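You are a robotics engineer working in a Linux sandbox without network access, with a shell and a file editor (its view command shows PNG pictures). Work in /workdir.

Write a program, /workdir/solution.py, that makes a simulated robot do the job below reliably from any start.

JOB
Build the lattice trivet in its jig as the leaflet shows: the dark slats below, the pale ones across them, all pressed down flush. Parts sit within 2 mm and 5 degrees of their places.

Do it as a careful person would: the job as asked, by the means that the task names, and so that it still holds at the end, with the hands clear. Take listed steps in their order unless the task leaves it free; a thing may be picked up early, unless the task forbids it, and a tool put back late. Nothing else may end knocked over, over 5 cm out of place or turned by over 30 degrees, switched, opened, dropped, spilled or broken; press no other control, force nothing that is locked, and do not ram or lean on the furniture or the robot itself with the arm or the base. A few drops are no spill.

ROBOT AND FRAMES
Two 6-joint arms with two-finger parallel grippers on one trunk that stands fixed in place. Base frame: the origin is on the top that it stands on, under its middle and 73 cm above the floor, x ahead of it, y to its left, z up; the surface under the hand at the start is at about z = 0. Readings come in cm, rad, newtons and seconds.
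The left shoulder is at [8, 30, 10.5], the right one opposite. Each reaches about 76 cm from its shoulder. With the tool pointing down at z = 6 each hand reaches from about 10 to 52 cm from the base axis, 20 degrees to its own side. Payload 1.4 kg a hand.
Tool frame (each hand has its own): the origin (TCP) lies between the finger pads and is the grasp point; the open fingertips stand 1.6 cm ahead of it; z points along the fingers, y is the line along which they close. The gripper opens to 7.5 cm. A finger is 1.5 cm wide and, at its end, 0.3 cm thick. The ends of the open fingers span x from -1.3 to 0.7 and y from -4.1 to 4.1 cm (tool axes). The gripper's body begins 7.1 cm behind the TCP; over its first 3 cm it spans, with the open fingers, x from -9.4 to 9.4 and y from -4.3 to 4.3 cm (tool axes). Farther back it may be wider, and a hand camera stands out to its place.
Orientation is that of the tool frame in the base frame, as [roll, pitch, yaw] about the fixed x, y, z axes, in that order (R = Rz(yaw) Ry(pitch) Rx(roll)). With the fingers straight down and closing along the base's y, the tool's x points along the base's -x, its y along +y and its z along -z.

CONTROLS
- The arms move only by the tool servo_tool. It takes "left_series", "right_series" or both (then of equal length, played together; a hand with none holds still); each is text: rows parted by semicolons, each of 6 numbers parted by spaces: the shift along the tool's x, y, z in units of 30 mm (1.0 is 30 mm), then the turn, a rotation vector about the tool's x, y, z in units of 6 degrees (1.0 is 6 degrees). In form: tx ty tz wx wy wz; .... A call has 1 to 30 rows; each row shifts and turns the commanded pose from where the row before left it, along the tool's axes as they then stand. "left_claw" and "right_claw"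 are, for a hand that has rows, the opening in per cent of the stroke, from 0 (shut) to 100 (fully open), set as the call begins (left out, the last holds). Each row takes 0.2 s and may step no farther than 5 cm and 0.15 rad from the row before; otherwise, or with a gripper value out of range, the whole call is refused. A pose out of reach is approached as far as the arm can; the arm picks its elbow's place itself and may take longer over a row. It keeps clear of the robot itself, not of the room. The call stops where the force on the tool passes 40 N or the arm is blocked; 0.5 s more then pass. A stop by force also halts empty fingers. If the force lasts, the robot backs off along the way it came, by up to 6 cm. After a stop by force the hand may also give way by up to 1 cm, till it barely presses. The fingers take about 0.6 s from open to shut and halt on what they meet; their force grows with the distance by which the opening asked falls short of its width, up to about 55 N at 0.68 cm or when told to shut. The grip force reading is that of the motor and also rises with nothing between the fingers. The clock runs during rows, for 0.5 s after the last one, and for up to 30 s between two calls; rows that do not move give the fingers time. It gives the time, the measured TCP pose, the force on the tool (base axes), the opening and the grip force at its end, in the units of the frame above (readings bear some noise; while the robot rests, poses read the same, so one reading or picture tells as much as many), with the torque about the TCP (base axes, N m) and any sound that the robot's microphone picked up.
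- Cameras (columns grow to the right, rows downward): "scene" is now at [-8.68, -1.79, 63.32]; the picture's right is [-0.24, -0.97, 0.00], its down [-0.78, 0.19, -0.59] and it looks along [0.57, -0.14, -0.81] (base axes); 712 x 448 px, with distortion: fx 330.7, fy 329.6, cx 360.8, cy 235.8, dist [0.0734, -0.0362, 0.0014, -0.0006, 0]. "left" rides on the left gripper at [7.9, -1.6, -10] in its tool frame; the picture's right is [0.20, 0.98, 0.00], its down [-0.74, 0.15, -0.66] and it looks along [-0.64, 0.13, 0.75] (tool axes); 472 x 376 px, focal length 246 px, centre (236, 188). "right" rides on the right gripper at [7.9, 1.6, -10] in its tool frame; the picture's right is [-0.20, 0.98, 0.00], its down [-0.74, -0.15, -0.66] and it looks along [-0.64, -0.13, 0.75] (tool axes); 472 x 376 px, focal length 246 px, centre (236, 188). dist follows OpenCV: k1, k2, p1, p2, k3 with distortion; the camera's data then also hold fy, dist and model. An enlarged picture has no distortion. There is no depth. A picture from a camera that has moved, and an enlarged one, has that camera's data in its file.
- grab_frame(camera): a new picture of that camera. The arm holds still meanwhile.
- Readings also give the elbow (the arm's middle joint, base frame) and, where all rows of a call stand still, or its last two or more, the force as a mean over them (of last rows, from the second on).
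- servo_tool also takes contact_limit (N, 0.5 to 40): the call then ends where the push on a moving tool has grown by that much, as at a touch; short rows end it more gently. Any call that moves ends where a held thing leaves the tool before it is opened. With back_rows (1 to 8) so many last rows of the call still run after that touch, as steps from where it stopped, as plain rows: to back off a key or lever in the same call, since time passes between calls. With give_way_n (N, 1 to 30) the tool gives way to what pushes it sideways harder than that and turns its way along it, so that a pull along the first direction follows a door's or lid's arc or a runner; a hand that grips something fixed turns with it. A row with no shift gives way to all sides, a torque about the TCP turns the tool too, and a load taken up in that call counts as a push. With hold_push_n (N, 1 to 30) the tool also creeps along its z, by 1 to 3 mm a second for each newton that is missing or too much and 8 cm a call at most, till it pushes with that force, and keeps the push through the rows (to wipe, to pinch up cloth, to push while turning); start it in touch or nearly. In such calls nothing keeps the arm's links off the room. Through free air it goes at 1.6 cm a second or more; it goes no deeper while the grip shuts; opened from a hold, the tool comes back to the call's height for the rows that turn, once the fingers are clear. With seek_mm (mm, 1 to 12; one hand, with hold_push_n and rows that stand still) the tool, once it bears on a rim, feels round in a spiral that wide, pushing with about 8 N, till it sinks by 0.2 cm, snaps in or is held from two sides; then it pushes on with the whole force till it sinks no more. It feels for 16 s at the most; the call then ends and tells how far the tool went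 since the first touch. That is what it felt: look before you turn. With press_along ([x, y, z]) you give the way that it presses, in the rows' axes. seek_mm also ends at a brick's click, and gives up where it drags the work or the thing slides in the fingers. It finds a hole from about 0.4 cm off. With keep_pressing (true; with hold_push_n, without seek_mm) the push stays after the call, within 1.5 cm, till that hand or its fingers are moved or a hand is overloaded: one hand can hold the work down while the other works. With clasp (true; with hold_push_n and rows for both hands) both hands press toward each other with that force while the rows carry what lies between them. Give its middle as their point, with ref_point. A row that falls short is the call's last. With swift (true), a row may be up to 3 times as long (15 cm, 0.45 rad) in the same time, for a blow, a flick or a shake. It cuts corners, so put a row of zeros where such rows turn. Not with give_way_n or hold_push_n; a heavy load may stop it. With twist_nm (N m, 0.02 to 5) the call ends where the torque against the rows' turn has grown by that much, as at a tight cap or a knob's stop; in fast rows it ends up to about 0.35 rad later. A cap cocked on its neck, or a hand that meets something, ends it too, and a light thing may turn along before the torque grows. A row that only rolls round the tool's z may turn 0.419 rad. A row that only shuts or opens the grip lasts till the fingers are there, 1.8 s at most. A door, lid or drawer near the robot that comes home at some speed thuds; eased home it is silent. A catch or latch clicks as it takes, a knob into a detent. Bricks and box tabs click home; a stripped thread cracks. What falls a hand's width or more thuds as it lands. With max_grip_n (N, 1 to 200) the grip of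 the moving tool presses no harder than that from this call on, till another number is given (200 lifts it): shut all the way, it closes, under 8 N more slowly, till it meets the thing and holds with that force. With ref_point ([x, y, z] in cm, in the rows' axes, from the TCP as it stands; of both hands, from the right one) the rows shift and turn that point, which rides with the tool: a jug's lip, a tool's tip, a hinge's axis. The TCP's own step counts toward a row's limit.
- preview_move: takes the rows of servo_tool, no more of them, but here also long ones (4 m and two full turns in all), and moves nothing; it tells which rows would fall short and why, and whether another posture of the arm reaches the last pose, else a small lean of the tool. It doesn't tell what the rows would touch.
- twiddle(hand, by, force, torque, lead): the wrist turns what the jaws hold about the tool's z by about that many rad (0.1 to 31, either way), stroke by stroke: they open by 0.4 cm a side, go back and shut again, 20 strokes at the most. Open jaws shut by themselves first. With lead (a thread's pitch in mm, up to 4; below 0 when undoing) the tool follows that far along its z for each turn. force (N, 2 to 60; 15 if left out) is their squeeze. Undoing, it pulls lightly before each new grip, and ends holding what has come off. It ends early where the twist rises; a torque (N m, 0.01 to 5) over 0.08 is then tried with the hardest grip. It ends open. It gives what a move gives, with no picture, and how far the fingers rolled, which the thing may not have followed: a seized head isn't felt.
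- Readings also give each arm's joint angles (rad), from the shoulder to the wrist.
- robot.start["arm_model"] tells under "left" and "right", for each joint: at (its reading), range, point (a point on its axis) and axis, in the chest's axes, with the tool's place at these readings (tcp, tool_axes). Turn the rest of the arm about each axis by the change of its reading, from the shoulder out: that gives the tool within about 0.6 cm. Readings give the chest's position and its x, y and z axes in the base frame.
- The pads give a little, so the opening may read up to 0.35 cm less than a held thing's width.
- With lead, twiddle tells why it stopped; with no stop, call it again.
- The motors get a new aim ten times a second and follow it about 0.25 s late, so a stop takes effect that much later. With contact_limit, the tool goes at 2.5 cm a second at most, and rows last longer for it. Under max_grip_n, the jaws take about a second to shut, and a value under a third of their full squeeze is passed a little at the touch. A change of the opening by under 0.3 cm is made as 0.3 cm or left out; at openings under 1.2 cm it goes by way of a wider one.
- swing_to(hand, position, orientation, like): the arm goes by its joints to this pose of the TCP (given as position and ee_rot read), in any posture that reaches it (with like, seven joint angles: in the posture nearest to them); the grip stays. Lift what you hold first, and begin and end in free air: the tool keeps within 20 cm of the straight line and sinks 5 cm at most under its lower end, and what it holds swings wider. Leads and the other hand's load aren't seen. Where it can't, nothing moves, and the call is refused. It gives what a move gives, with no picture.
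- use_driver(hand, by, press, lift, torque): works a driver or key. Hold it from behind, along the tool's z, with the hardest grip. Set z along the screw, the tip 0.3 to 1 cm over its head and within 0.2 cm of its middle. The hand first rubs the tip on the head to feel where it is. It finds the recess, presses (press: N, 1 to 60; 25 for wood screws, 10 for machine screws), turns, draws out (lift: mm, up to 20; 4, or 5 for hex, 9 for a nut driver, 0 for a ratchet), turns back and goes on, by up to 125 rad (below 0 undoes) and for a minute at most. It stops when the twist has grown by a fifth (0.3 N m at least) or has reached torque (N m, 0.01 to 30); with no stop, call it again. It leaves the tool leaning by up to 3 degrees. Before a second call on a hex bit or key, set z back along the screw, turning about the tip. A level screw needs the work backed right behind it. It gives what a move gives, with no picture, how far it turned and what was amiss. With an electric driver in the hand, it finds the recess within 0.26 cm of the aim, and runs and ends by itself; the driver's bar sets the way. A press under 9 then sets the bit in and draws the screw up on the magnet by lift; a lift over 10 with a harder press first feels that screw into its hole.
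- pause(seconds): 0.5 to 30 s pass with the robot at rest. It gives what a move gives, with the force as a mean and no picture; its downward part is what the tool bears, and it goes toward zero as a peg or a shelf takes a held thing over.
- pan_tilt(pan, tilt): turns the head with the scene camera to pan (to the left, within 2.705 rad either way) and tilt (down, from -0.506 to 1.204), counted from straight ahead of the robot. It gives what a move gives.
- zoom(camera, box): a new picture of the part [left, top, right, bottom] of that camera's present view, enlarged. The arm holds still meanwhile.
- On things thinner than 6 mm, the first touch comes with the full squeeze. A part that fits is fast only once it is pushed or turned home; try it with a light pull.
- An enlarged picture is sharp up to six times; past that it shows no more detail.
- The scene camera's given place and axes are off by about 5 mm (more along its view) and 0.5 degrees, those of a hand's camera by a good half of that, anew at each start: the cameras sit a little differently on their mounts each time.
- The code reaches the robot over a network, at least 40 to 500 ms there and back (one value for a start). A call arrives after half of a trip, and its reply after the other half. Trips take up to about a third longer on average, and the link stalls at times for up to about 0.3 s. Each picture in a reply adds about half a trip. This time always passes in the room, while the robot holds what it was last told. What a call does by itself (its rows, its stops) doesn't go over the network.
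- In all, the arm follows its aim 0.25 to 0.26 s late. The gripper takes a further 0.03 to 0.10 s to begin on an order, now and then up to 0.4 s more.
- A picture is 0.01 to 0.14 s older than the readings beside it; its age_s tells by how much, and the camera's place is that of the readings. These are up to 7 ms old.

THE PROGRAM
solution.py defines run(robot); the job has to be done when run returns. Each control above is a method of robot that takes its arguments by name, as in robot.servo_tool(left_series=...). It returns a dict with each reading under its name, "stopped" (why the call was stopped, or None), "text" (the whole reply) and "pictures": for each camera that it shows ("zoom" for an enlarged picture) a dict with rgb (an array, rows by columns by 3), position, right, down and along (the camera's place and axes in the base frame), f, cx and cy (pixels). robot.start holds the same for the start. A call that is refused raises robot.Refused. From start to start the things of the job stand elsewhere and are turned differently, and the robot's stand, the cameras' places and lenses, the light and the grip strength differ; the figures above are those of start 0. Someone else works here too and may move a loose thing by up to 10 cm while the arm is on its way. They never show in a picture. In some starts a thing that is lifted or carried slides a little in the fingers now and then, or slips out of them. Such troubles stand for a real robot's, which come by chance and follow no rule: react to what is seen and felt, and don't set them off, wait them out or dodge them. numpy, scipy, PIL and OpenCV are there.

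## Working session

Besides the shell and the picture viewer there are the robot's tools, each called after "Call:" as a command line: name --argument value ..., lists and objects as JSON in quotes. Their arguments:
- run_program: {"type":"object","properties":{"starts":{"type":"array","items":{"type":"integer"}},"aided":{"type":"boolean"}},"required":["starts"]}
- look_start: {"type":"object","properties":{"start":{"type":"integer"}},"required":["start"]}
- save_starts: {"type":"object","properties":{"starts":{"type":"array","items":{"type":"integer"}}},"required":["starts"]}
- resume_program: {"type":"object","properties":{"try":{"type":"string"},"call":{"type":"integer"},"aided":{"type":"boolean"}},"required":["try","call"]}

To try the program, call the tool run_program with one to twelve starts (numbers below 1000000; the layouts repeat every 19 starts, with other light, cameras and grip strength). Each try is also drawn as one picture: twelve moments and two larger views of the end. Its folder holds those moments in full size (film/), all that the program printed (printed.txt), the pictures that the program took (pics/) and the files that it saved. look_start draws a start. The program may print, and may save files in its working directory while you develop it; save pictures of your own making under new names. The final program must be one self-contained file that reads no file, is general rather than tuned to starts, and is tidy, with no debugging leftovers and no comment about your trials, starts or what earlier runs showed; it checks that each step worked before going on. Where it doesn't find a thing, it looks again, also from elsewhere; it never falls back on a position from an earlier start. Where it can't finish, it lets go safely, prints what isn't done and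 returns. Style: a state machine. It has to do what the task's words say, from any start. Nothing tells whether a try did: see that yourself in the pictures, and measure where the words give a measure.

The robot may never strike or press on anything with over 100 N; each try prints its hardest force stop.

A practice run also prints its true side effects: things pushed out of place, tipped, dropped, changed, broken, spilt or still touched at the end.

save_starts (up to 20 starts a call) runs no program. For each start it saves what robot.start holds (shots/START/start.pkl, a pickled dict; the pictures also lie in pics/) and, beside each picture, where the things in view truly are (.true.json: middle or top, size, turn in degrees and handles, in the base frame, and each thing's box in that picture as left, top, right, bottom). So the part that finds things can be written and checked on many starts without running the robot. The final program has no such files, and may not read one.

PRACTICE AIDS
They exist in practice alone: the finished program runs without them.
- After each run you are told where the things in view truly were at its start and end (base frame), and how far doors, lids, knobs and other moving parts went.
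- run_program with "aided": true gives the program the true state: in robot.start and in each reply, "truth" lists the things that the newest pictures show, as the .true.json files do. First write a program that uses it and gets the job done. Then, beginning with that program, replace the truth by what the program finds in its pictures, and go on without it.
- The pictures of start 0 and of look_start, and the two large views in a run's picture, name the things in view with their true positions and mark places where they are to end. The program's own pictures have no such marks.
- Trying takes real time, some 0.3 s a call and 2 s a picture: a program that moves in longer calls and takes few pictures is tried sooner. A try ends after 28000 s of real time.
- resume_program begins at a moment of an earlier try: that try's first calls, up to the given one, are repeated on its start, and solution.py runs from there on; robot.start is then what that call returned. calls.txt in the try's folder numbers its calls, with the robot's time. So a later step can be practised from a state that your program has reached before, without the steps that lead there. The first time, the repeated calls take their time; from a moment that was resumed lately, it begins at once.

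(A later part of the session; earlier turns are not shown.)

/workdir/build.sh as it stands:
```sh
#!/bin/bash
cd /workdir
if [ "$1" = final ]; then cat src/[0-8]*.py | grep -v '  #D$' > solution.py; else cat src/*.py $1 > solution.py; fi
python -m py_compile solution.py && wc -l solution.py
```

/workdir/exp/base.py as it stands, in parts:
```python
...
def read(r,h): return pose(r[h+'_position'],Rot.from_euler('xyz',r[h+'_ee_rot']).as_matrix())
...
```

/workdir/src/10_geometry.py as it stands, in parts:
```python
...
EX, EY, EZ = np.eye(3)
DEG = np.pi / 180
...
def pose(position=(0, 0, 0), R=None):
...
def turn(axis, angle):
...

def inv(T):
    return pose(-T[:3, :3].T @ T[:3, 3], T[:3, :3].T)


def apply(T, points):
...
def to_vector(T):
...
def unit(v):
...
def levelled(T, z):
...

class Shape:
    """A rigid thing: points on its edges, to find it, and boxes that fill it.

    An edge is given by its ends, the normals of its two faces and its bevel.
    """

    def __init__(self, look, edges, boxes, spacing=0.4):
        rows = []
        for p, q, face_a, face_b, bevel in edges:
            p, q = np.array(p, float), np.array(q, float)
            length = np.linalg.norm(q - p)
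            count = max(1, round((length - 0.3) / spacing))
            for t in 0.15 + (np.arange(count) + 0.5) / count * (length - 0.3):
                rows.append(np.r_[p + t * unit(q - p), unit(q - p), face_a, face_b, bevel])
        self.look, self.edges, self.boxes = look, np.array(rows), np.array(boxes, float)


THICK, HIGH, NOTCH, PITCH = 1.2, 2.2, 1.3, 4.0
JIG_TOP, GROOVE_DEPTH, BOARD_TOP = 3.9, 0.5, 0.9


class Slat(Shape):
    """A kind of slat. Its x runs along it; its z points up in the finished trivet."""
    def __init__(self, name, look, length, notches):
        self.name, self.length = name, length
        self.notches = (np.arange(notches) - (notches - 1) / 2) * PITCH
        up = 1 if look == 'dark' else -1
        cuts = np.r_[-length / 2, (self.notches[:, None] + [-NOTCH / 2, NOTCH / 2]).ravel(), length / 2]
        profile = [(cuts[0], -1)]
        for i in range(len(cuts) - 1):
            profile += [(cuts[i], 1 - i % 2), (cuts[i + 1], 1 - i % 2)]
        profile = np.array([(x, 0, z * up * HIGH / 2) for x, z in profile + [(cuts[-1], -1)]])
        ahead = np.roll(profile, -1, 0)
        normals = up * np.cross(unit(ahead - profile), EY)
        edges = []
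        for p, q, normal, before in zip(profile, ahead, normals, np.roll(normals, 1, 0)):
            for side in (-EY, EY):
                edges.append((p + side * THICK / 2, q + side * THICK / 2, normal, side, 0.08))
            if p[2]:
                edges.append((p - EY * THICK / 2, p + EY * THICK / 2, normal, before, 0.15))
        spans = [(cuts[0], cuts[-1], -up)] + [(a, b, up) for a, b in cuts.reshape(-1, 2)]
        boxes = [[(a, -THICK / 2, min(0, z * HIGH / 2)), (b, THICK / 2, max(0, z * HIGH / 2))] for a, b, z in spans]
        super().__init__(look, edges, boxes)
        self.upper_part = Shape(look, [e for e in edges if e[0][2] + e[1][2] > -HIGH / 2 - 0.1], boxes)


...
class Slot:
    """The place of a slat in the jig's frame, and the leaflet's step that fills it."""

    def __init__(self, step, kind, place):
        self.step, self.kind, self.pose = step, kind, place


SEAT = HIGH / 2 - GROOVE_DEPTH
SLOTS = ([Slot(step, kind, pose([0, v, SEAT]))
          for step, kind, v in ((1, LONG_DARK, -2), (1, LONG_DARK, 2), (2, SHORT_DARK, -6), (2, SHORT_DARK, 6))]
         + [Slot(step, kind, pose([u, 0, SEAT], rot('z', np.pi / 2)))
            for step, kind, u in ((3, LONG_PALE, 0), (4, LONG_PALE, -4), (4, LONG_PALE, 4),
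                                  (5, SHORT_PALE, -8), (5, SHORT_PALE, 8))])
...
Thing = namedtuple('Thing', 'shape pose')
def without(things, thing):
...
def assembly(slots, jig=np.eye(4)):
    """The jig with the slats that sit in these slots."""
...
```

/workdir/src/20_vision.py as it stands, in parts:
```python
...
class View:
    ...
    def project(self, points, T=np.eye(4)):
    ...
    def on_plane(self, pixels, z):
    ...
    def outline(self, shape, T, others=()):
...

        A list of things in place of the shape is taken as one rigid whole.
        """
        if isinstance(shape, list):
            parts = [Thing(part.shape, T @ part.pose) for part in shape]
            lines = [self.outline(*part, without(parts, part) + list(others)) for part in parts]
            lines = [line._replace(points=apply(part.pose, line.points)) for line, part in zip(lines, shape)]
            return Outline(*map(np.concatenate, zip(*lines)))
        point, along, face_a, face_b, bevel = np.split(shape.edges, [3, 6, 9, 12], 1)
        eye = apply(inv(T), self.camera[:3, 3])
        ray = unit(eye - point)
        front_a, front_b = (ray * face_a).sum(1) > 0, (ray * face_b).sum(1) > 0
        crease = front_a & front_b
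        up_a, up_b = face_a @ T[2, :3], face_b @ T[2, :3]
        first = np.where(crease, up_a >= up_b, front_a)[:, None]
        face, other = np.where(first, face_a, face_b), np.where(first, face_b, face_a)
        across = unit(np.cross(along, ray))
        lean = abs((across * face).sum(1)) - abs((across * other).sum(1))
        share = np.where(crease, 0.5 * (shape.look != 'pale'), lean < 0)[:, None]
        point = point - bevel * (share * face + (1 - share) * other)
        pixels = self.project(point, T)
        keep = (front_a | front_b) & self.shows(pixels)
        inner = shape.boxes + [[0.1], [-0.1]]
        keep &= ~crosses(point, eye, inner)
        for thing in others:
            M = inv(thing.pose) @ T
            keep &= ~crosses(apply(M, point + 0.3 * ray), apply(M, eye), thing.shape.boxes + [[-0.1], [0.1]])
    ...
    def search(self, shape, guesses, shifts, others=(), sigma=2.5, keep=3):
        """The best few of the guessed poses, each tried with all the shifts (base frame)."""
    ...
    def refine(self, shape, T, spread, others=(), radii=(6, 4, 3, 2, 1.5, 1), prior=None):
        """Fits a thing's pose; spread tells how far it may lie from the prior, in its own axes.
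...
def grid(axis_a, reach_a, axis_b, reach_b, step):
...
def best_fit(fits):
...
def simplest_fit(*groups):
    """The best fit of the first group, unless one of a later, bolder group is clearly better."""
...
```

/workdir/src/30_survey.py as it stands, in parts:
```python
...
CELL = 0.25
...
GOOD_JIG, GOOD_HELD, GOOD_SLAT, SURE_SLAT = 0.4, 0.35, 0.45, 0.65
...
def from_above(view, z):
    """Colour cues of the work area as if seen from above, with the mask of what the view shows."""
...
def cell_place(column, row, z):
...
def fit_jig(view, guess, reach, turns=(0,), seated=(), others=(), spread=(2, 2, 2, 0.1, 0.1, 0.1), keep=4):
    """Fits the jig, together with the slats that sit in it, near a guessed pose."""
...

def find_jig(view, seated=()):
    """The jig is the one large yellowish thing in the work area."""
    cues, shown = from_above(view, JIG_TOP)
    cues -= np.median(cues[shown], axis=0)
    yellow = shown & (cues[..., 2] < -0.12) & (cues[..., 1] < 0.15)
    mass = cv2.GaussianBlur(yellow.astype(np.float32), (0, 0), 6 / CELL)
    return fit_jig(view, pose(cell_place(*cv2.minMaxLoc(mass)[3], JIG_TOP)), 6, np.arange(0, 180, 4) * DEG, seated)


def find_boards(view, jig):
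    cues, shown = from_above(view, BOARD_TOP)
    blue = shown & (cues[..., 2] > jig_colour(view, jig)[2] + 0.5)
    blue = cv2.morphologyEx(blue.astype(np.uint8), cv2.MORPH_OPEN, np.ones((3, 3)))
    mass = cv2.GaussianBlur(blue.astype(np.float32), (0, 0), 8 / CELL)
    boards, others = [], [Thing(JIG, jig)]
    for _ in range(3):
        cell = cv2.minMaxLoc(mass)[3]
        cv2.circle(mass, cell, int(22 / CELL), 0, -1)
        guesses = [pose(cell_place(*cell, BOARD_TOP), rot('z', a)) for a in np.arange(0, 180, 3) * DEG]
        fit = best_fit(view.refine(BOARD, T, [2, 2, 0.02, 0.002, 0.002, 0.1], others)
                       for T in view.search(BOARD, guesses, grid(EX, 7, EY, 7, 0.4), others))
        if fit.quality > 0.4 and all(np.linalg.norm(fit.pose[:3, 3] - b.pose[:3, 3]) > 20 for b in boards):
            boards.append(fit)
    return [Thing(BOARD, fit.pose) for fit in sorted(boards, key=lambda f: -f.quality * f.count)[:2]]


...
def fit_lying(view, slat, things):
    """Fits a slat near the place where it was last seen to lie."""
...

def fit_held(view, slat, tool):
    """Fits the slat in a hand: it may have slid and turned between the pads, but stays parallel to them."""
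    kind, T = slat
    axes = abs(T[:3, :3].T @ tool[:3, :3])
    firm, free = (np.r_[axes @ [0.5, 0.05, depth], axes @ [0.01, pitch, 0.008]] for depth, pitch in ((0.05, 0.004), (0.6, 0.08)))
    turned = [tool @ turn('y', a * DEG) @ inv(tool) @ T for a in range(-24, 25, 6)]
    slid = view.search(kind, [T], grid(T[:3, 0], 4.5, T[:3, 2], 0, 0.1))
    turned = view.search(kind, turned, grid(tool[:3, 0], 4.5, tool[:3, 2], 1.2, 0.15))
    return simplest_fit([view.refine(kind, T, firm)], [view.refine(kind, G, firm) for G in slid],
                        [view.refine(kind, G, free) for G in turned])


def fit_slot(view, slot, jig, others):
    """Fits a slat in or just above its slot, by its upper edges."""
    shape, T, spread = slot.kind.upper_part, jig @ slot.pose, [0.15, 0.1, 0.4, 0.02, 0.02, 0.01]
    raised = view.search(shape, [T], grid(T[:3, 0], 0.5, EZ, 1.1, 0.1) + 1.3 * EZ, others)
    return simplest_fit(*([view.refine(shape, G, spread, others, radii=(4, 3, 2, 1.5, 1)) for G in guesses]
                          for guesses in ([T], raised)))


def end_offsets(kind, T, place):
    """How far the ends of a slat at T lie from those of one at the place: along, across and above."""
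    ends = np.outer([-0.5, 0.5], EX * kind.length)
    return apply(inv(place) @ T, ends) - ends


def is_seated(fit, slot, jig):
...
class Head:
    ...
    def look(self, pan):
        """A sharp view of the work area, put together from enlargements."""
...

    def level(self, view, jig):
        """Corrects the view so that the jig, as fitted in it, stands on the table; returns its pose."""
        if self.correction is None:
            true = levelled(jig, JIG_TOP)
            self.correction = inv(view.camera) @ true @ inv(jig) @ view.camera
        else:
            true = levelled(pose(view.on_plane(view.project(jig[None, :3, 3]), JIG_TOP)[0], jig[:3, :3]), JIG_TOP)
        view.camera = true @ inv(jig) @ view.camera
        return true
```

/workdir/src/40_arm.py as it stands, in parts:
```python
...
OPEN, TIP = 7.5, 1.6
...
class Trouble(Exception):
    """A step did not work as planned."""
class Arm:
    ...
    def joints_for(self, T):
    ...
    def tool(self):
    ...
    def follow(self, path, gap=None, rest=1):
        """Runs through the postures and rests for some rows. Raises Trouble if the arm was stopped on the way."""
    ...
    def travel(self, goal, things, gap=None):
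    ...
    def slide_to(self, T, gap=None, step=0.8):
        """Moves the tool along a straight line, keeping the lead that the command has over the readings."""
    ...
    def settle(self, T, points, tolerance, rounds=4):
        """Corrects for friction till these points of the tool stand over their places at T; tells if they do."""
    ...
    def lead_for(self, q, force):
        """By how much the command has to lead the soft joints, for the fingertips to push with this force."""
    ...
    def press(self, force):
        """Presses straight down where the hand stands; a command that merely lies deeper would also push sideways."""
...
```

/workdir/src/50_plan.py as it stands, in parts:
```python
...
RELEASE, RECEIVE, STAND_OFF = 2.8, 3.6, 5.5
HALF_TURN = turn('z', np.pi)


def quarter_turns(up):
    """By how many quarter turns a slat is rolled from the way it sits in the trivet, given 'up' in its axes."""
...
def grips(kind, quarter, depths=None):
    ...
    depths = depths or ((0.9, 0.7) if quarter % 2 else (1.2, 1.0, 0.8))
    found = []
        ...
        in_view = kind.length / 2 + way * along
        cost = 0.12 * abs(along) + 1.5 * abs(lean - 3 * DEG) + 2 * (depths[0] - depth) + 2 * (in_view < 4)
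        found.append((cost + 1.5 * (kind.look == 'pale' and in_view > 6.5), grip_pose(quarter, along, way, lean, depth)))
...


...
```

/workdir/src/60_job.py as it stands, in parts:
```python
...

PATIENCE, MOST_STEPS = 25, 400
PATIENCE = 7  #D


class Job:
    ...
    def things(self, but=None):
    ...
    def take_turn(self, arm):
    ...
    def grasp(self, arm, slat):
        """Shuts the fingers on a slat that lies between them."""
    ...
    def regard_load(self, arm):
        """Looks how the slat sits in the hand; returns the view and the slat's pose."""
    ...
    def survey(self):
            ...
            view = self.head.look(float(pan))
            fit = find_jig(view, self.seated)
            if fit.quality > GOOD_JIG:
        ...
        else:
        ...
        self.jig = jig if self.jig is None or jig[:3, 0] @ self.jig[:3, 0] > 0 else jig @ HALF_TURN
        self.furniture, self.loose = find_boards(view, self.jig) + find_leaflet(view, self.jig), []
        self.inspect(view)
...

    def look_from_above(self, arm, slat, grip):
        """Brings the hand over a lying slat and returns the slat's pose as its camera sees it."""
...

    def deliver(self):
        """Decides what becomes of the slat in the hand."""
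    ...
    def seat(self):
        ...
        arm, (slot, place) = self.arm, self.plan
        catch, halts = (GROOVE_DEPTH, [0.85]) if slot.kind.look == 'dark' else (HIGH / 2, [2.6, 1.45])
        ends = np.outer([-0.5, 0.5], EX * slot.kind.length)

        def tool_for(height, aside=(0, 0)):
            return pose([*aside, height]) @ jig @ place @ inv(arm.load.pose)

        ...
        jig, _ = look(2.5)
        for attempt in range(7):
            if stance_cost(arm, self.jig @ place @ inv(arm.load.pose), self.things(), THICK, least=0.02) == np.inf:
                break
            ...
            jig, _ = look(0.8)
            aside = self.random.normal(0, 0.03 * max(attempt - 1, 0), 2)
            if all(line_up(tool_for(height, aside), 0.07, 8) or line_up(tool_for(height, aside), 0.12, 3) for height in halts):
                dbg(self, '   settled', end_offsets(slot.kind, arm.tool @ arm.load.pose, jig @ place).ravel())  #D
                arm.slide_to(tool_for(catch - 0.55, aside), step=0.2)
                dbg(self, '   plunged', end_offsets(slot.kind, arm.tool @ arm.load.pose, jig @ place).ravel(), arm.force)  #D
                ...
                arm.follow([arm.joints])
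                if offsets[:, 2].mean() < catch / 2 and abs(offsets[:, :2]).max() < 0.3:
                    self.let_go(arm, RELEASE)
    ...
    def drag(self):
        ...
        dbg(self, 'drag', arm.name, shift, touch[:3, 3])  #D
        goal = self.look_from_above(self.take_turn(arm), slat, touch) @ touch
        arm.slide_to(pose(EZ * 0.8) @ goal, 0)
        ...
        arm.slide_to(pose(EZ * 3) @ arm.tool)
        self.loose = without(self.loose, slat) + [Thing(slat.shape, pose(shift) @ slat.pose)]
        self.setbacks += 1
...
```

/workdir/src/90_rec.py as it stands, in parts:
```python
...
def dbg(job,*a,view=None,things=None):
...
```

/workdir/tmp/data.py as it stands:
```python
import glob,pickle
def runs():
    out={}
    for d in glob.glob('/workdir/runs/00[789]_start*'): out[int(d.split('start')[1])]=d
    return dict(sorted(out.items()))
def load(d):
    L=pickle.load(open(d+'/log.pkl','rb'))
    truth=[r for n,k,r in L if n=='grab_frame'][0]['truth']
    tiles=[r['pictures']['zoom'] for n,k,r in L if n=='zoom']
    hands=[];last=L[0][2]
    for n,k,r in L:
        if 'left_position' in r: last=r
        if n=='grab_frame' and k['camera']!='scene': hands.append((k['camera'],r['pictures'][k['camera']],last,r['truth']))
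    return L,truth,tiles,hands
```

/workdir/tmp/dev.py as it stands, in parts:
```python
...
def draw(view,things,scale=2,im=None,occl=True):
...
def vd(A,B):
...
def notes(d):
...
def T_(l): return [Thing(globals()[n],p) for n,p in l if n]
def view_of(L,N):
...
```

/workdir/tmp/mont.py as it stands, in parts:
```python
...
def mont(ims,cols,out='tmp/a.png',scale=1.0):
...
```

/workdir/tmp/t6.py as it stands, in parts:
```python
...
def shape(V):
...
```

View /workdir/tmp/a.png

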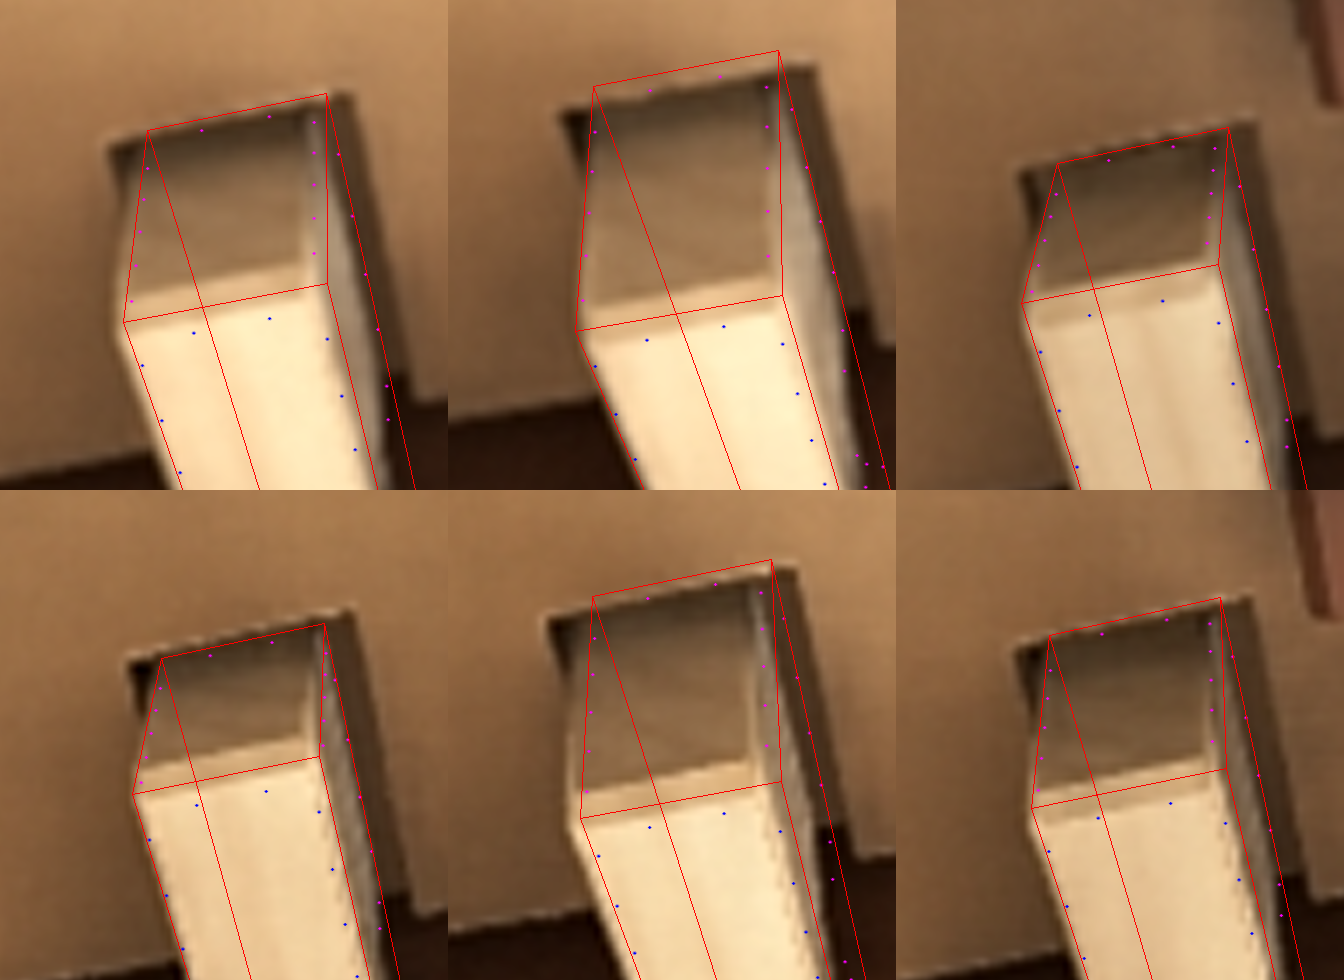

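```bash
cd /workdir; cat > tmp/ed.py <<'EOF'
def sub(f,old,new):
    s=open(f).read(); assert s.count(old)==1,(f,old,s.count(old)); open(f,'w').write(s.replace(old,new))
def between(f,a,b,new):
    s=open(f).read(); i=s.index(a); j=s.index(b,i) if b else len(s); open(f,'w').write(s[:i]+new+s[j:])
G,V,S,A,P,J=['/workdir/src/%s.py'%n for n in ('10_geometry','20_vision','30_survey','40_arm','50_plan','60_job')]
EOF
cat > tmp/t19.py <<'EOF'
exec(open('/workdir/tmp/dev.py').read())
res={'pale':[],'dark':[]}
for run in sys.argv[1:]:
  L,NN=notes(run)
  for i,N in enumerate(NN):
    if N['tag']=='verify':
        M=NN[i-2];v=view_of(L,M);th=T_(M['things']);kind,T=th[-1];seated=[SLOTS[k] for k in M['seated']]
        jig=fit_jig(v,th[0].pose,0.8,seated=seated,others=[th[-1]],spread=(0.5,0.5,0.3,0.01,0.01,0.03),keep=1).pose
        place=min((jig@s.pose@w for s in SLOTS if s.kind is kind for w in (pose(),HALF_TURN)),key=lambda P:abs(P-T).sum())
        sg=np.sign(apply(inv(place),v.camera[:3,3])[0])
        out=[]
        for dx in (-0.25,0,0.25):
            G=place@pose(EX*dx)
            f=v.refine(kind,G,[0.5,0.05,0.02,0.01,0.004,0.008],assembly([],jig));out.append((vd(place,f.pose)[0]*sg,f.quality))
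        res[kind.look].append([o[0] for o in out]+[o[1] for o in out]+list(vd(th[0].pose,jig)[:3]))
for k,r in res.items():
    r=np.array(r);print(k);print(r[:,:3].T);print('mean',r.mean(0),'sd',r.std(0))
EOF
python tmp/t19.py 017_start4 017_start13 015_start4 015_start13
python - <<'EOF'
exec(open('/workdir/tmp/ed.py').read())
between(G,"    An edge is given","        self.look, self.edges",'''    An edge is given by its ends, the normals of its two faces and its bevel.
    A bevel has two borders; the points of an edge stand for them by turns.
    """

    def __init__(self, look, edges, boxes, spacing=0.4):
        rows = []
        for p, q, face_a, face_b, bevel in edges:
            p, q = np.array(p, float), np.array(q, float)
            length = np.linalg.norm(q - p)
            count = max(4 if abs(p[1] - q[1]) == THICK else 1, round((length - 0.3) / spacing))
            for k in range(count):
                point = p + (0.15 + (k + 0.5) / count * (length - 0.3)) * unit(q - p)
                rows.append(np.r_[point, unit(q - p), face_a, face_b, bevel, k % 2])
''')
sub(G,"THICK, HIGH, NOTCH, PITCH = 1.2, 2.2, 1.3, 4.0\nJIG_TOP, GROOVE_DEPTH, BOARD_TOP = 3.9, 0.5, 0.9\n\n\n","")
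sub(G,"class Shape:","THICK, HIGH, NOTCH, PITCH = 1.2, 2.2, 1.3, 4.0\nJIG_TOP, GROOVE_DEPTH, BOARD_TOP = 3.9, 0.5, 0.9\n\n\nclass Shape:")
sub(G,"normal, before, 0.15))","normal, before, 0.12))")
sub(V,"point, along, face_a, face_b, bevel = np.split(shape.edges, [3, 6, 9, 12], 1)","point, along, face_a, face_b, bevel, border = np.split(shape.edges, [3, 6, 9, 12, 13], 1)")
sub(V,"np.where(crease, 0.5 * (shape.look != 'pale'), lean < 0)","np.where(crease, border[:, 0] if shape.look == 'pale' else 0.5, lean < 0)")
EOF
python tmp/t19.py 017_start4 017_start13 015_start4 015_start13
```

```text
pale
[[ 0.07  0.09  0.29  0.18 -0.16 -0.05  0.04  0.29  0.09  0.33  0.01  0.3  -0.02]
 [ 0.08  0.09  0.03 -0.03 -0.15 -0.05  0.04  0.1   0.09  0.07  0.01  0.04 -0.02]
 [ 0.3   0.32  0.02 -0.03  0.2   0.15 -0.21  0.09  0.29  0.07  0.23  0.04  0.16]]
mean [ 0.11  0.02  0.13  0.56  0.55  0.58  0.    0.   -0.  ] sd [0.15 0.07 0.14 0.07 0.07 0.05 0.   0.   0.  ]
dark
[[-0.02 -0.   -0.03  0.01  0.01  0.02  0.02 -0.   -0.19  0.08 -0.04 -0.06 -0.01 -0.05  0.04  0.1  -0.1 ]
 [-0.01  0.   -0.02  0.03  0.02  0.01  0.02 -0.02 -0.17  0.08 -0.04 -0.05 -0.02 -0.05  0.02  0.09 -0.1 ]
 [ 0.    0.02 -0.01  0.05  0.02 -0.01  0.01 -0.04 -0.15  0.09 -0.03 -0.03 -0.02 -0.03  0.    0.09 -0.11]]
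mean [-0.01 -0.01 -0.01  0.59  0.59  0.6   0.    0.    0.  ] sd [0.06 0.06 0.06 0.03 0.03 0.03 0.01 0.   0.  ]
pale
[[-0.15 -0.13  0.25  0.16 -0.13 -0.26  0.02  0.27  0.09  0.3  -0.19  0.29 -0.02]
 [ 0.07  0.09  0.04 -0.   -0.12 -0.06  0.02  0.1   0.09  0.09  0.03  0.05 -0.02]
 [ 0.27  0.29 -0.22 -0.01  0.19  0.11 -0.22 -0.11  0.26 -0.16  0.22 -0.2   0.14]]
mean [0.04 0.03 0.04 0.59 0.63 0.58 0.   0.   0.  ] sd [0.19 0.06 0.19 0.09 0.1  0.08 0.03 0.02 0.02]
dark
[[ 0.02  0.04 -0.02  0.04  0.03  0.04  0.1   0.02 -0.15  0.1  -0.02 -0.06  0.02 -0.06  0.06  0.09 -0.08]
 [ 0.03  0.04 -0.01  0.04  0.03  0.04  0.09  0.02 -0.15  0.1  -0.02  0.03  0.01 -0.    0.05  0.09 -0.08]
 [ 0.03  0.04 -0.    0.05  0.04  0.03  0.03  0.01 -0.15  0.1  -0.02  0.03  0.01  0.    0.05  0.09 -0.09]]
mean [0.01 0.02 0.01 0.56 0.56 0.56 0.   0.   0.  ] sd [0.07 0.06 0.06 0.03 0.04 0.04 0.01 0.   0.  ]
```

```bash
cd /workdir; python - <<'EOF'
s=open('tmp/t19.py').read()
s=s.replace("for dx in (-0.25,0,0.25):","for dx in (-0.4,-0.13,0.13,0.4):").replace("print(r[:,:3].T);","print(r[:,:4].T);print(r[:,4:8].T);b=r[np.arange(len(r)),r[:,4:8].argmax(1)];print('best',b,b.mean(),b.std());")
open('tmp/t19.py','w').write(s)
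EOF
python tmp/t19.py 017_start4 017_start13 015_start4 015_start13
```

```text
pale
[[-0.15 -0.13  0.26  0.43 -0.16 -0.26  0.58  0.27 -0.12  0.3  -0.19  0.29 -0.03]
 [-0.15 -0.13  0.04  0.16 -0.12 -0.07  0.02  0.1   0.09  0.09  0.03  0.06 -0.02]
 [ 0.07  0.1   0.03 -0.01  0.18  0.11 -0.17 -0.11  0.09 -0.16  0.22 -0.2   0.14]
 [ 0.27  0.29 -0.23 -0.01  0.19  0.32 -0.41 -0.11  0.26 -0.16  0.22 -0.2   0.4 ]]
[[0.59 0.57 0.61 0.49 0.6  0.57 0.23 0.62 0.62 0.66 0.58 0.63 0.66]
 [0.59 0.58 0.65 0.56 0.62 0.66 0.29 0.64 0.69 0.69 0.67 0.69 0.64]
 [0.65 0.66 0.66 0.61 0.54 0.59 0.32 0.6  0.69 0.64 0.61 0.59 0.62]
 [0.59 0.59 0.58 0.61 0.53 0.48 0.18 0.56 0.62 0.64 0.63 0.58 0.56]]
best [ 0.07  0.1   0.03 -0.01 -0.12 -0.07 -0.17  0.1   0.09  0.09  0.03  0.06 -0.03] 0.012926371520052271 0.08491217094034385
mean [0.08 0.01 0.02 0.06 0.57 0.61 0.6  0.55 0.   0.   0.  ] sd [0.27 0.09 0.14 0.25 0.11 0.1  0.09 0.11 0.03 0.02 0.02]
dark
[[-0.03 -0.08 -0.02  0.04  0.03  0.04  0.1   0.02 -0.15 -0.01 -0.07 -0.06  0.02 -0.07  0.06  0.09 -0.07]
 [ 0.02  0.04 -0.02  0.04  0.03  0.04  0.09  0.02 -0.15  0.1  -0.02  0.03  0.01 -0.01  0.05  0.09 -0.08]
 [ 0.03  0.04 -0.01  0.05  0.03  0.03  0.03  0.01 -0.15  0.1  -0.02  0.03  0.01 -0.    0.05  0.09 -0.08]
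 [ 0.03  0.04 -0.    0.05  0.04  0.03  0.03  0.01 -0.15  0.1  -0.01  0.03  0.    0.    0.05  0.09 -0.09]]
[[0.52 0.54 0.56 0.6  0.56 0.56 0.53 0.61 0.53 0.54 0.52 0.51 0.58 0.57 0.55 0.57 0.64]
 [0.55 0.53 0.54 0.6  0.56 0.56 0.54 0.61 0.53 0.58 0.54 0.47 0.59 0.56 0.55 0.57 0.64]
 [0.55 0.52 0.55 0.6  0.55 0.56 0.52 0.61 0.53 0.58 0.54 0.47 0.59 0.55 0.55 0.57 0.64]
 [0.56 0.52 0.56 0.6  0.56 0.56 0.52 0.62 0.53 0.58 0.54 0.47 0.58 0.55 0.55 0.57 0.64]]
best [ 0.03 -0.08 -0.02  0.04  0.03  0.03  0.09  0.01 -0.15  0.1  -0.02 -0.06  0.01 -0.07  0.05  0.09 -0.08] 0.000812425726903791 0.06747855158158514
mean [-0.01  0.02  0.02  0.01  0.56  0.56  0.56  0.56  0.    0.    0.  ] sd [0.07 0.06 0.06 0.06 0.03 0.04 0.04 0.04 0.01 0.   0.  ]
```

```bash
cd /workdir; cat > tmp/t17.py <<'EOF'
exec(open('/workdir/tmp/dev.py').read())
ims=[]
for run in ('017_start4','017_start13'):
  L,NN=notes(run)
  N=[N for N in NN if N['tag']=='survey' and (N['n']==515 or run[-1]=='3')][-1]
  v=view_of(L,N);jig=N['jig'];c=v.project(jig[None,:3,3])[0].astype(int);k=3
  for th in ([],[Thing(s.kind.upper_part,jig@s.pose) for s in SLOTS[4:]]):
    im=draw(v,th,k);ims.append(im[(c[1]-125)*k:(c[1]+95)*k,(c[0]-140)*k:(c[0]+140)*k])
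mont(ims,2)
EOF
python tmp/t17.py; grep inspect runs/017_start13/debug.txt | tail -5
```

```text
466 inspect 4 True q 0.91 [ 0.01  0.03 -0.05  0.01  0.02 -0.05]
466 inspect 5 True q 0.91 [ 0.01 -0.03 -0.07  0.01 -0.04 -0.04]
466 inspect 6 True q 0.89 [ 0.02  0.01 -0.05  0.02  0.   -0.04]
466 inspect 7 True q 0.86 [ 0.01 -0.01 -0.07  0.01 -0.06 -0.06]
466 inspect 8 True q 0.88 [ 0.02  0.   -0.02  0.02 -0.04  0.01]
```

View /workdir/tmp/a.png

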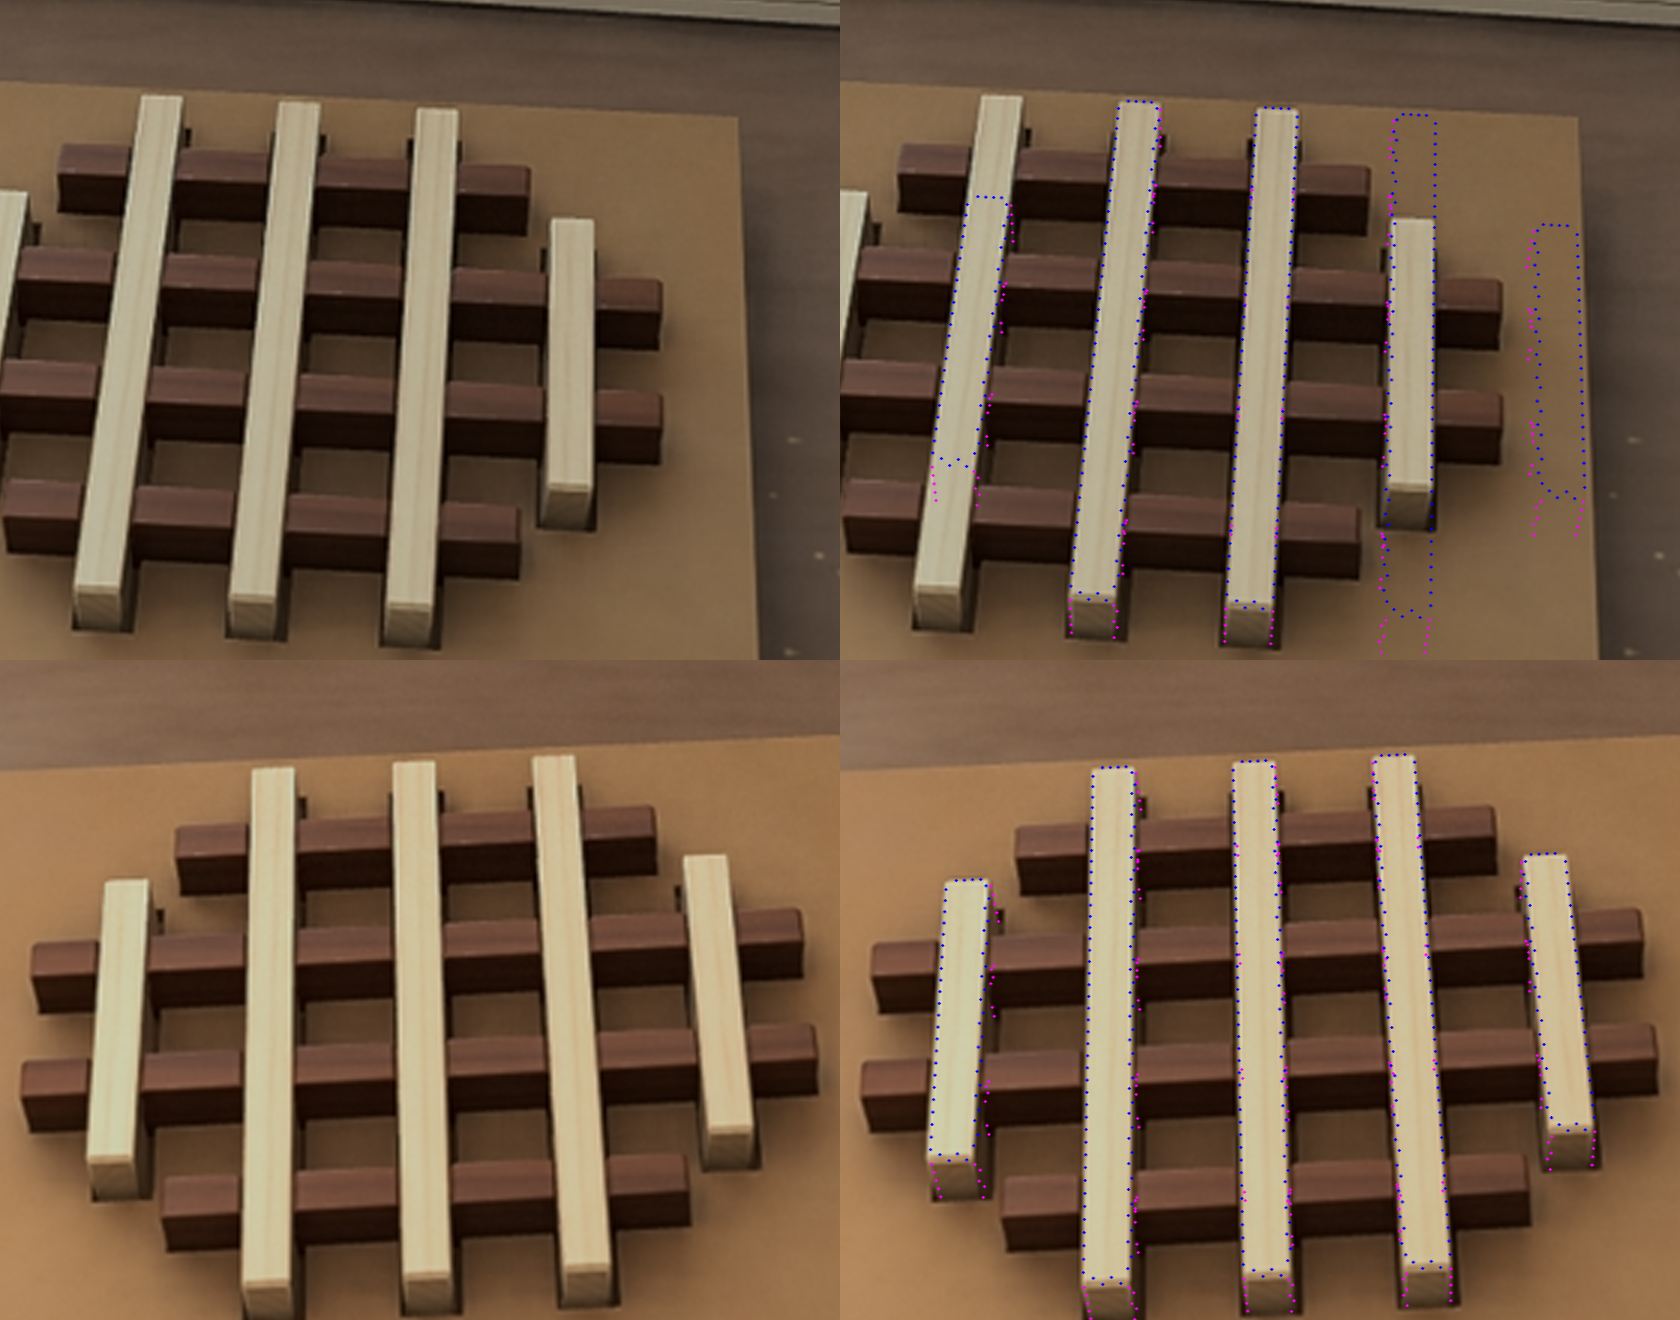

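```bash
cd /workdir; python - <<'EOF'
exec(open('/workdir/tmp/ed.py').read())
between(S,"def find_jig(","def find_boards",'''def find_jig(view, seated=(), last=None):
    """The jig is the one large yellowish thing in the work area; its pattern also fits a pitch off."""
    cues, shown = from_above(view, JIG_TOP)
    cues -= np.median(cues[shown], axis=0)
    yellow = shown & (cues[..., 2] < -0.12) & (cues[..., 1] < 0.15)
    mass = cv2.GaussianBlur(yellow.astype(np.float32), (0, 0), 6 / CELL)
    fit = fit_jig(view, pose(cell_place(*cv2.minMaxLoc(mass)[3], JIG_TOP)), 6, np.arange(0, 180, 4) * DEG, seated)
    guesses = [] if last is None else [last]
    if fit.pose is not None:
        guesses += [fit.pose @ pose(way * PITCH) for way in (EX, -EX, EY, -EY)]
    return best_fit([fit] + [fit_jig(view, T, 1, seated=seated, keep=1) for T in guesses])


''')
between(S,"def fit_held(","def end_offsets",'''def fit_held(view, slat, tool):
    """Fits the slat in a hand: it may have slid and turned between the pads, but stays parallel to them."""
    kind, T = slat
    axes = abs(T[:3, :3].T @ tool[:3, :3])
    firm, free = (np.r_[axes @ [0.5, 0.05, depth], axes @ [0.01, pitch, 0.008]] for depth, pitch in ((0.05, 0.004), (0.6, 0.08)))
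    slid = view.search(kind, [T], grid(T[:3, 0], kind.length / 2, EZ, 0, 0.1))
    turned = [tool @ turn('y', a * DEG) @ inv(tool) @ T for a in range(-24, 25, 6)]
    turned = view.search(kind, turned, grid(tool[:3, 0], 4.5, tool[:3, 2], 1.2, 0.15))

    def fits(guesses, spread):
        return [view.refine(kind, G @ pose(EX * step), spread) for G in guesses for step in (-0.25, 0, 0.25)]

    return simplest_fit(fits([T], firm), fits(slid, firm), fits(turned, free))


def fit_slot(view, slot, jig, others):
    """Fits a slat by its upper edges: either it sits in its slot, or it is caught higher up."""
    shape, T = slot.kind.upper_part, jig @ slot.pose
    raised = view.search(shape, [T], grid(T[:3, 0], 0.4, EZ, 1, 0.1) + (0.7 + slot.catch) * EZ, others)
    return simplest_fit(*([view.refine(shape, G, [play, play, 0.4, 0.02, 0.02, 0.01], others, radii=(4, 3, 2, 1.5, 1))
                           for G in guesses] for guesses, play in (([T], 0.04), (raised, 0.1))))


''')
sub(G,'''    """The place of a slat in the jig's frame, and the leaflet's step that fills it."""

    def __init__(self, step, kind, place):
        self.step, self.kind, self.pose = step, kind, place
''','''    """The place of a slat in the jig's frame, and the leaflet's step that fills it.

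    A slat that is a little off its place is caught at the height 'catch' above it.
    """

    def __init__(self, step, kind, place):
        self.step, self.kind, self.pose = step, kind, place
        self.catch = GROOVE_DEPTH if kind.look == 'dark' else HIGH / 2
''')
between(S,"    def level(",None,'''    def level(self, view, seen, last):
        """Returns the jig's pose, given how it was seen and where it last stood, and corrects the view by it."""
        if last is None:
            true = levelled(seen, JIG_TOP)
            self.correction = inv(view.camera) @ true @ inv(seen) @ view.camera
        else:
            seen = seen if seen[:3, 0] @ last[:3, 0] > 0 else seen @ HALF_TURN
            true = levelled(pose(view.on_plane(view.project(seen[None, :3, 3]), JIG_TOP)[0], seen[:3, :3]), JIG_TOP)
            if np.linalg.norm(to_vector(inv(last) @ true) * [1, 1, 1, 30, 30, 30]) < 0.7:
                true = last
        view.camera = true @ inv(seen) @ view.camera
        return true
''')
sub(P,"HALF_TURN = turn('z', np.pi)\n","")
sub(G,"def inv(T):","HALF_TURN = turn('z', np.pi)\n\n\ndef inv(T):")
between(J,"            fit = find_jig(view, self.seated)","        self.furniture, self.loose = find_boards",'''            fit = find_jig(view, self.seated, self.jig)
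            if fit.quality > GOOD_JIG:
                break
        else:
            raise Trouble('the jig is not to be seen')
        dbg(self, 'survey jig q %.2f' % fit.quality, self.jig is not None and vd(self.jig, fit.pose))  #D
        self.jig = self.head.level(view, fit.pose, self.jig)
''')
sub(P,"cost = 0.12 * abs(along) + 1.5 * abs(lean - 3 * DEG) + 2 * (depths[0] - depth) + 2 * (in_view < 4)",
 "cost = 0.12 * abs(along) + 1.5 * abs(lean) + 4 * max(lean - 0.2, 0) + 2 * (depths[0] - depth) + 2 * (in_view < 4)")
between(J,"    def look_from_above(","    def deliver(",'''    def regard_lying(self, arm, slat, expected, tolerance):
        """The pose of a lying slat as this hand's camera sees it."""
        view = arm.look()
        fit = fit_lying(view, Thing(slat.shape, expected), self.things(slat))
        dbg(self, 'lying q %.2f/%d' % (fit.quality, fit.count), fit.pose is not None and vd(expected, fit.pose), view=view, things=[Thing(slat.shape, fit.pose)])  #D
        if fit.quality < GOOD_HELD or abs(end_offsets(slat.shape, fit.pose, expected)).max() > tolerance:
            raise Trouble('the %s is not where it was' % slat.shape.name)
        return fit.pose

    def reach_for(self, arm, slat, grip, opening, height):
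        """Brings the hand to this height over its grip on a lying slat, and returns the slat's pose."""
        self.take_turn(arm).travel(arm.raised(arm.joints_for(slat.pose @ grip), STAND_OFF), self.things(), OPEN)
        seen = self.regard_lying(arm, slat, slat.pose, 1.5)
        above = pose(EZ * height) @ seen @ grip
        arm.slide_to(above, opening)
        arm.settle(above, [EZ * TIP], 0.12)
        self.regard_lying(arm, slat, seen, 0.7)
        return seen

    def pick(self):
        _, arm, slat, grip, opening = self.plan
        seen = self.reach_for(arm, slat, grip, opening, 1.8)
        goal = seen @ grip
        arm.slide_to(goal)
        if abs(arm.tool[2, 3] - goal[2, 3]) > 0.15:
            arm.settle(goal, [EZ * TIP], 0.04, rounds=1)
        dbg(self, 'at grasp', arm.tool[:3, 3] - goal[:3, 3], vd(goal, arm.tool))  #D
        if arm.tool[2, 3] > goal[2, 3] + 0.4:
            raise Trouble('the fingers did not get down beside the %s' % slat.shape.name)
        self.grasp(arm, Thing(slat.shape, seen))
        self.loose = without(self.loose, slat)
        arm.slide_to(pose(EZ * 3) @ goal)
        self.regard_load(arm)
        return self.deliver

''')
sub(J,"        catch, halts = (GROOVE_DEPTH, [0.85]) if slot.kind.look == 'dark' else (HIGH / 2, [2.6, 1.45])\n","        halts = [HIGH + 0.4] * (slot.kind.look == 'pale') + [slot.catch + 0.35]\n")
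sub(J,"        for attempt in range(7):\n","        for attempt, along in enumerate((0, 0, 0.2, -0.2, 0, 0.35, -0.35)):\n")
sub(J,"aside = self.random.normal(0, 0.03 * max(attempt - 1, 0), 2)","aside = along, self.random.normal(0, 0.05) * (attempt > 1)")
sub(J,"return pose([*aside, height]) @ jig @ place @ inv(arm.load.pose)","return jig @ place @ pose([*aside, height]) @ inv(arm.load.pose)")
sub(J,"tool_for(catch - 0.55, aside)","tool_for(slot.catch - 0.55, aside)")
sub(J,"offsets[:, 2].mean() < catch / 2 and abs(offsets[:, :2]).max() < 0.3","offsets[:, 2].mean() < slot.catch - 0.25 and abs(offsets[:, :2]).max() < 0.5")
between(J,"        goal = self.look_from_above(self.take_turn(arm), slat, touch)","        self.loose = without(self.loose, slat) + [Thing(slat.shape, pose(shift)",'''        goal = self.reach_for(arm, slat, touch, 0, 0.8) @ touch
        arm.slide_to(pose(-EZ * 0.2) @ goal, step=0.4)
        arm.press(DRAG_PUSH)
        dbg(self, 'pressed', arm.tool[:3, 3] - goal[:3, 3], arm.force)  #D
        start, way, length = arm.tool, unit(shift), np.linalg.norm(shift)

        def pushing(distance):
            q = arm.joints_for(pose(way * distance) @ start)
            return q + arm.lead_for(q, -EZ * DRAG_PUSH)

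        ahead = 0
        for _ in range(3):
            missing = length - (arm.tool[:3, 3] - start[:3, 3]) @ way
            if missing > 0.3:
                arm.follow([pushing(d) for d in np.linspace(ahead, ahead + missing, int(missing / 0.3) + 1)], rest=2)
                ahead += missing
            dbg(self, 'dragged', arm.tool[:3, 3] - goal[:3, 3], arm.force)  #D
        arm.follow([arm.joints])
        arm.slide_to(pose(EZ * 3) @ arm.tool)
''')
sub(J,"PATIENCE, MOST_STEPS = 25, 400\n","PATIENCE, MOST_STEPS = 25, 400\nDRAG_PUSH = 3\n")
EOF
./build.sh; cat > tmp/t20.py <<'EOF'
exec(open('/workdir/tmp/dev.py').read())
for run in sys.argv[1:]:
    L,NN=notes(run)
    for i,N in enumerate(NN):
        if N['tag']=='verify':
            v=view_of(L,N);seated=[SLOTS[k] for k in N['seated']];kind,T=T_(N['things'])[0];jig=NN[i-1]['things'][0][1]
            slot=min(SLOTS,key=lambda s:np.linalg.norm((jig@s.pose-T)[:3,3])+9*(s.kind is not kind))
            f=fit_slot(v,slot,jig,assembly(without(seated,slot),jig))
            print(run,N['n'],slot.kind.name,'q %.2f'%f.quality,end_offsets(slot.kind,f.pose,jig@slot.pose).ravel(),is_seated(f,slot,jig))
        if N['tag']=='survey' and N['n']>400:
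            v=view_of(L,N);t=time.time()
            f=find_jig(v,SLOTS);print('  head',N['n'],f.quality,f.pose[:3,3],time.time()-t)
            for slot in SLOTS[4:]:
                g=fit_slot(v,slot,f.pose,assembly(without(SLOTS,slot),f.pose))
                print('     ',slot.kind.name,'q %.2f'%g.quality,end_offsets(slot.kind,g.pose,f.pose@slot.pose).ravel())
EOF
python tmp/t20.py 017_start4 017_start13 2>&1 | cut -c1-120
```

```text
1709 solution.py
017_start4 62 long dark slat q 0.66 [ 0.01  0.02 -0.    0.01 -0.02 -0.21] True
017_start4 96 long dark slat q 0.65 [ 0.01 -0.03 -0.02  0.01  0.04 -0.15] True
017_start4 119 short dark slat q 0.64 [ 0.    0.04 -0.   -0.    0.02 -0.15] True
017_start4 142 short dark slat q 0.67 [ 0.    0.03 -0.04 -0.    0.02 -0.22] True
017_start4 202 long pale slat q 0.79 [ 0.01 -0.03 -0.04  0.01  0.08 -0.02] True
017_start4 226 long pale slat q 0.76 [ 0.   -0.02 -0.03  0.    0.03 -0.09] True
017_start4 270 long pale slat q 0.79 [ 0.    0.02 -0.02  0.   -0.02 -0.09] True
017_start4 296 short pale slat q 0.75 [0.01 0.01 0.03 0.01 0.03 0.  ] True
017_start4 355 short pale slat q 0.70 [ 0.    0.02  0.01  0.    0.01 -0.  ] True
017_start4 506 short pale slat q 0.75 [ 0.01 -0.01  0.05  0.01 -0.03  0.03] True
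  head 515 0.7460211858236201 [38.42  3.62  3.98] 10.285576105117798
      long pale slat q 0.82 [ 0.    0.01 -0.04  0.   -0.02 -0.06]
      long pale slat q 0.93 [ 0.    0.02 -0.03  0.   -0.02 -0.07]
      long pale slat q 0.81 [ 0.   -0.01 -0.02  0.   -0.01 -0.05]
      short pale slat q 0.81 [ 0.   -0.01 -0.05  0.    0.01 -0.04]
      short pale slat q 0.80 [ 0.01 -0.03  0.    0.01 -0.03 -0.01]
017_start4 674 short pale slat q 0.70 [-0.   -0.01  0.28 -0.    0.04  0.32] False
017_start13 58 long dark slat q 0.66 [ 0.    0.04 -0.03  0.    0.01 -0.15] True
017_start13 97 long dark slat q 0.69 [ 0.01  0.04 -0.02  0.01 -0.04 -0.18] True
017_start13 116 short dark slat q 0.61 [ 0.    0.03 -0.02  0.    0.01 -0.15] True
017_start13 152 short dark slat q 0.65 [ 0.01  0.01  0.1   0.    0.03 -0.03] True
017_start13 190 long pale slat q 0.83 [ 0.01  0.03 -0.07  0.01  0.04 -0.07] True
017_start13 224 long pale slat q 0.80 [ 0.01  0.04 -0.06  0.01  0.01 -0.1 ] True
017_start13 285 long pale slat q 0.80 [ 0.01  0.02 -0.03  0.01  0.08 -0.06] True
017_start13 312 short pale slat q 0.77 [0.01 0.04 0.03 0.01 0.03 0.01] True
017_start13 457 short pale slat q 0.75 [ 0.01 -0.01  0.04  0.01 -0.04 -0.01] True
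  head 466 0.7373840609771527 [35.62  7.41  3.98] 10.174776315689087
      long pale slat q 0.82 [ 0.   -0.   -0.05  0.   -0.   -0.09]
      long pale slat q 0.83 [ 0.   -0.   -0.08  0.    0.   -0.1 ]
      long pale slat q 0.78 [ 0.   -0.01 -0.04  0.   -0.02 -0.1 ]
      short pale slat q 0.77 [ 0.    0.03 -0.07  0.   -0.03 -0.1 ]
      short pale slat q 0.80 [ 0.01 -0.01 -0.    0.01 -0.05 -0.01]
```

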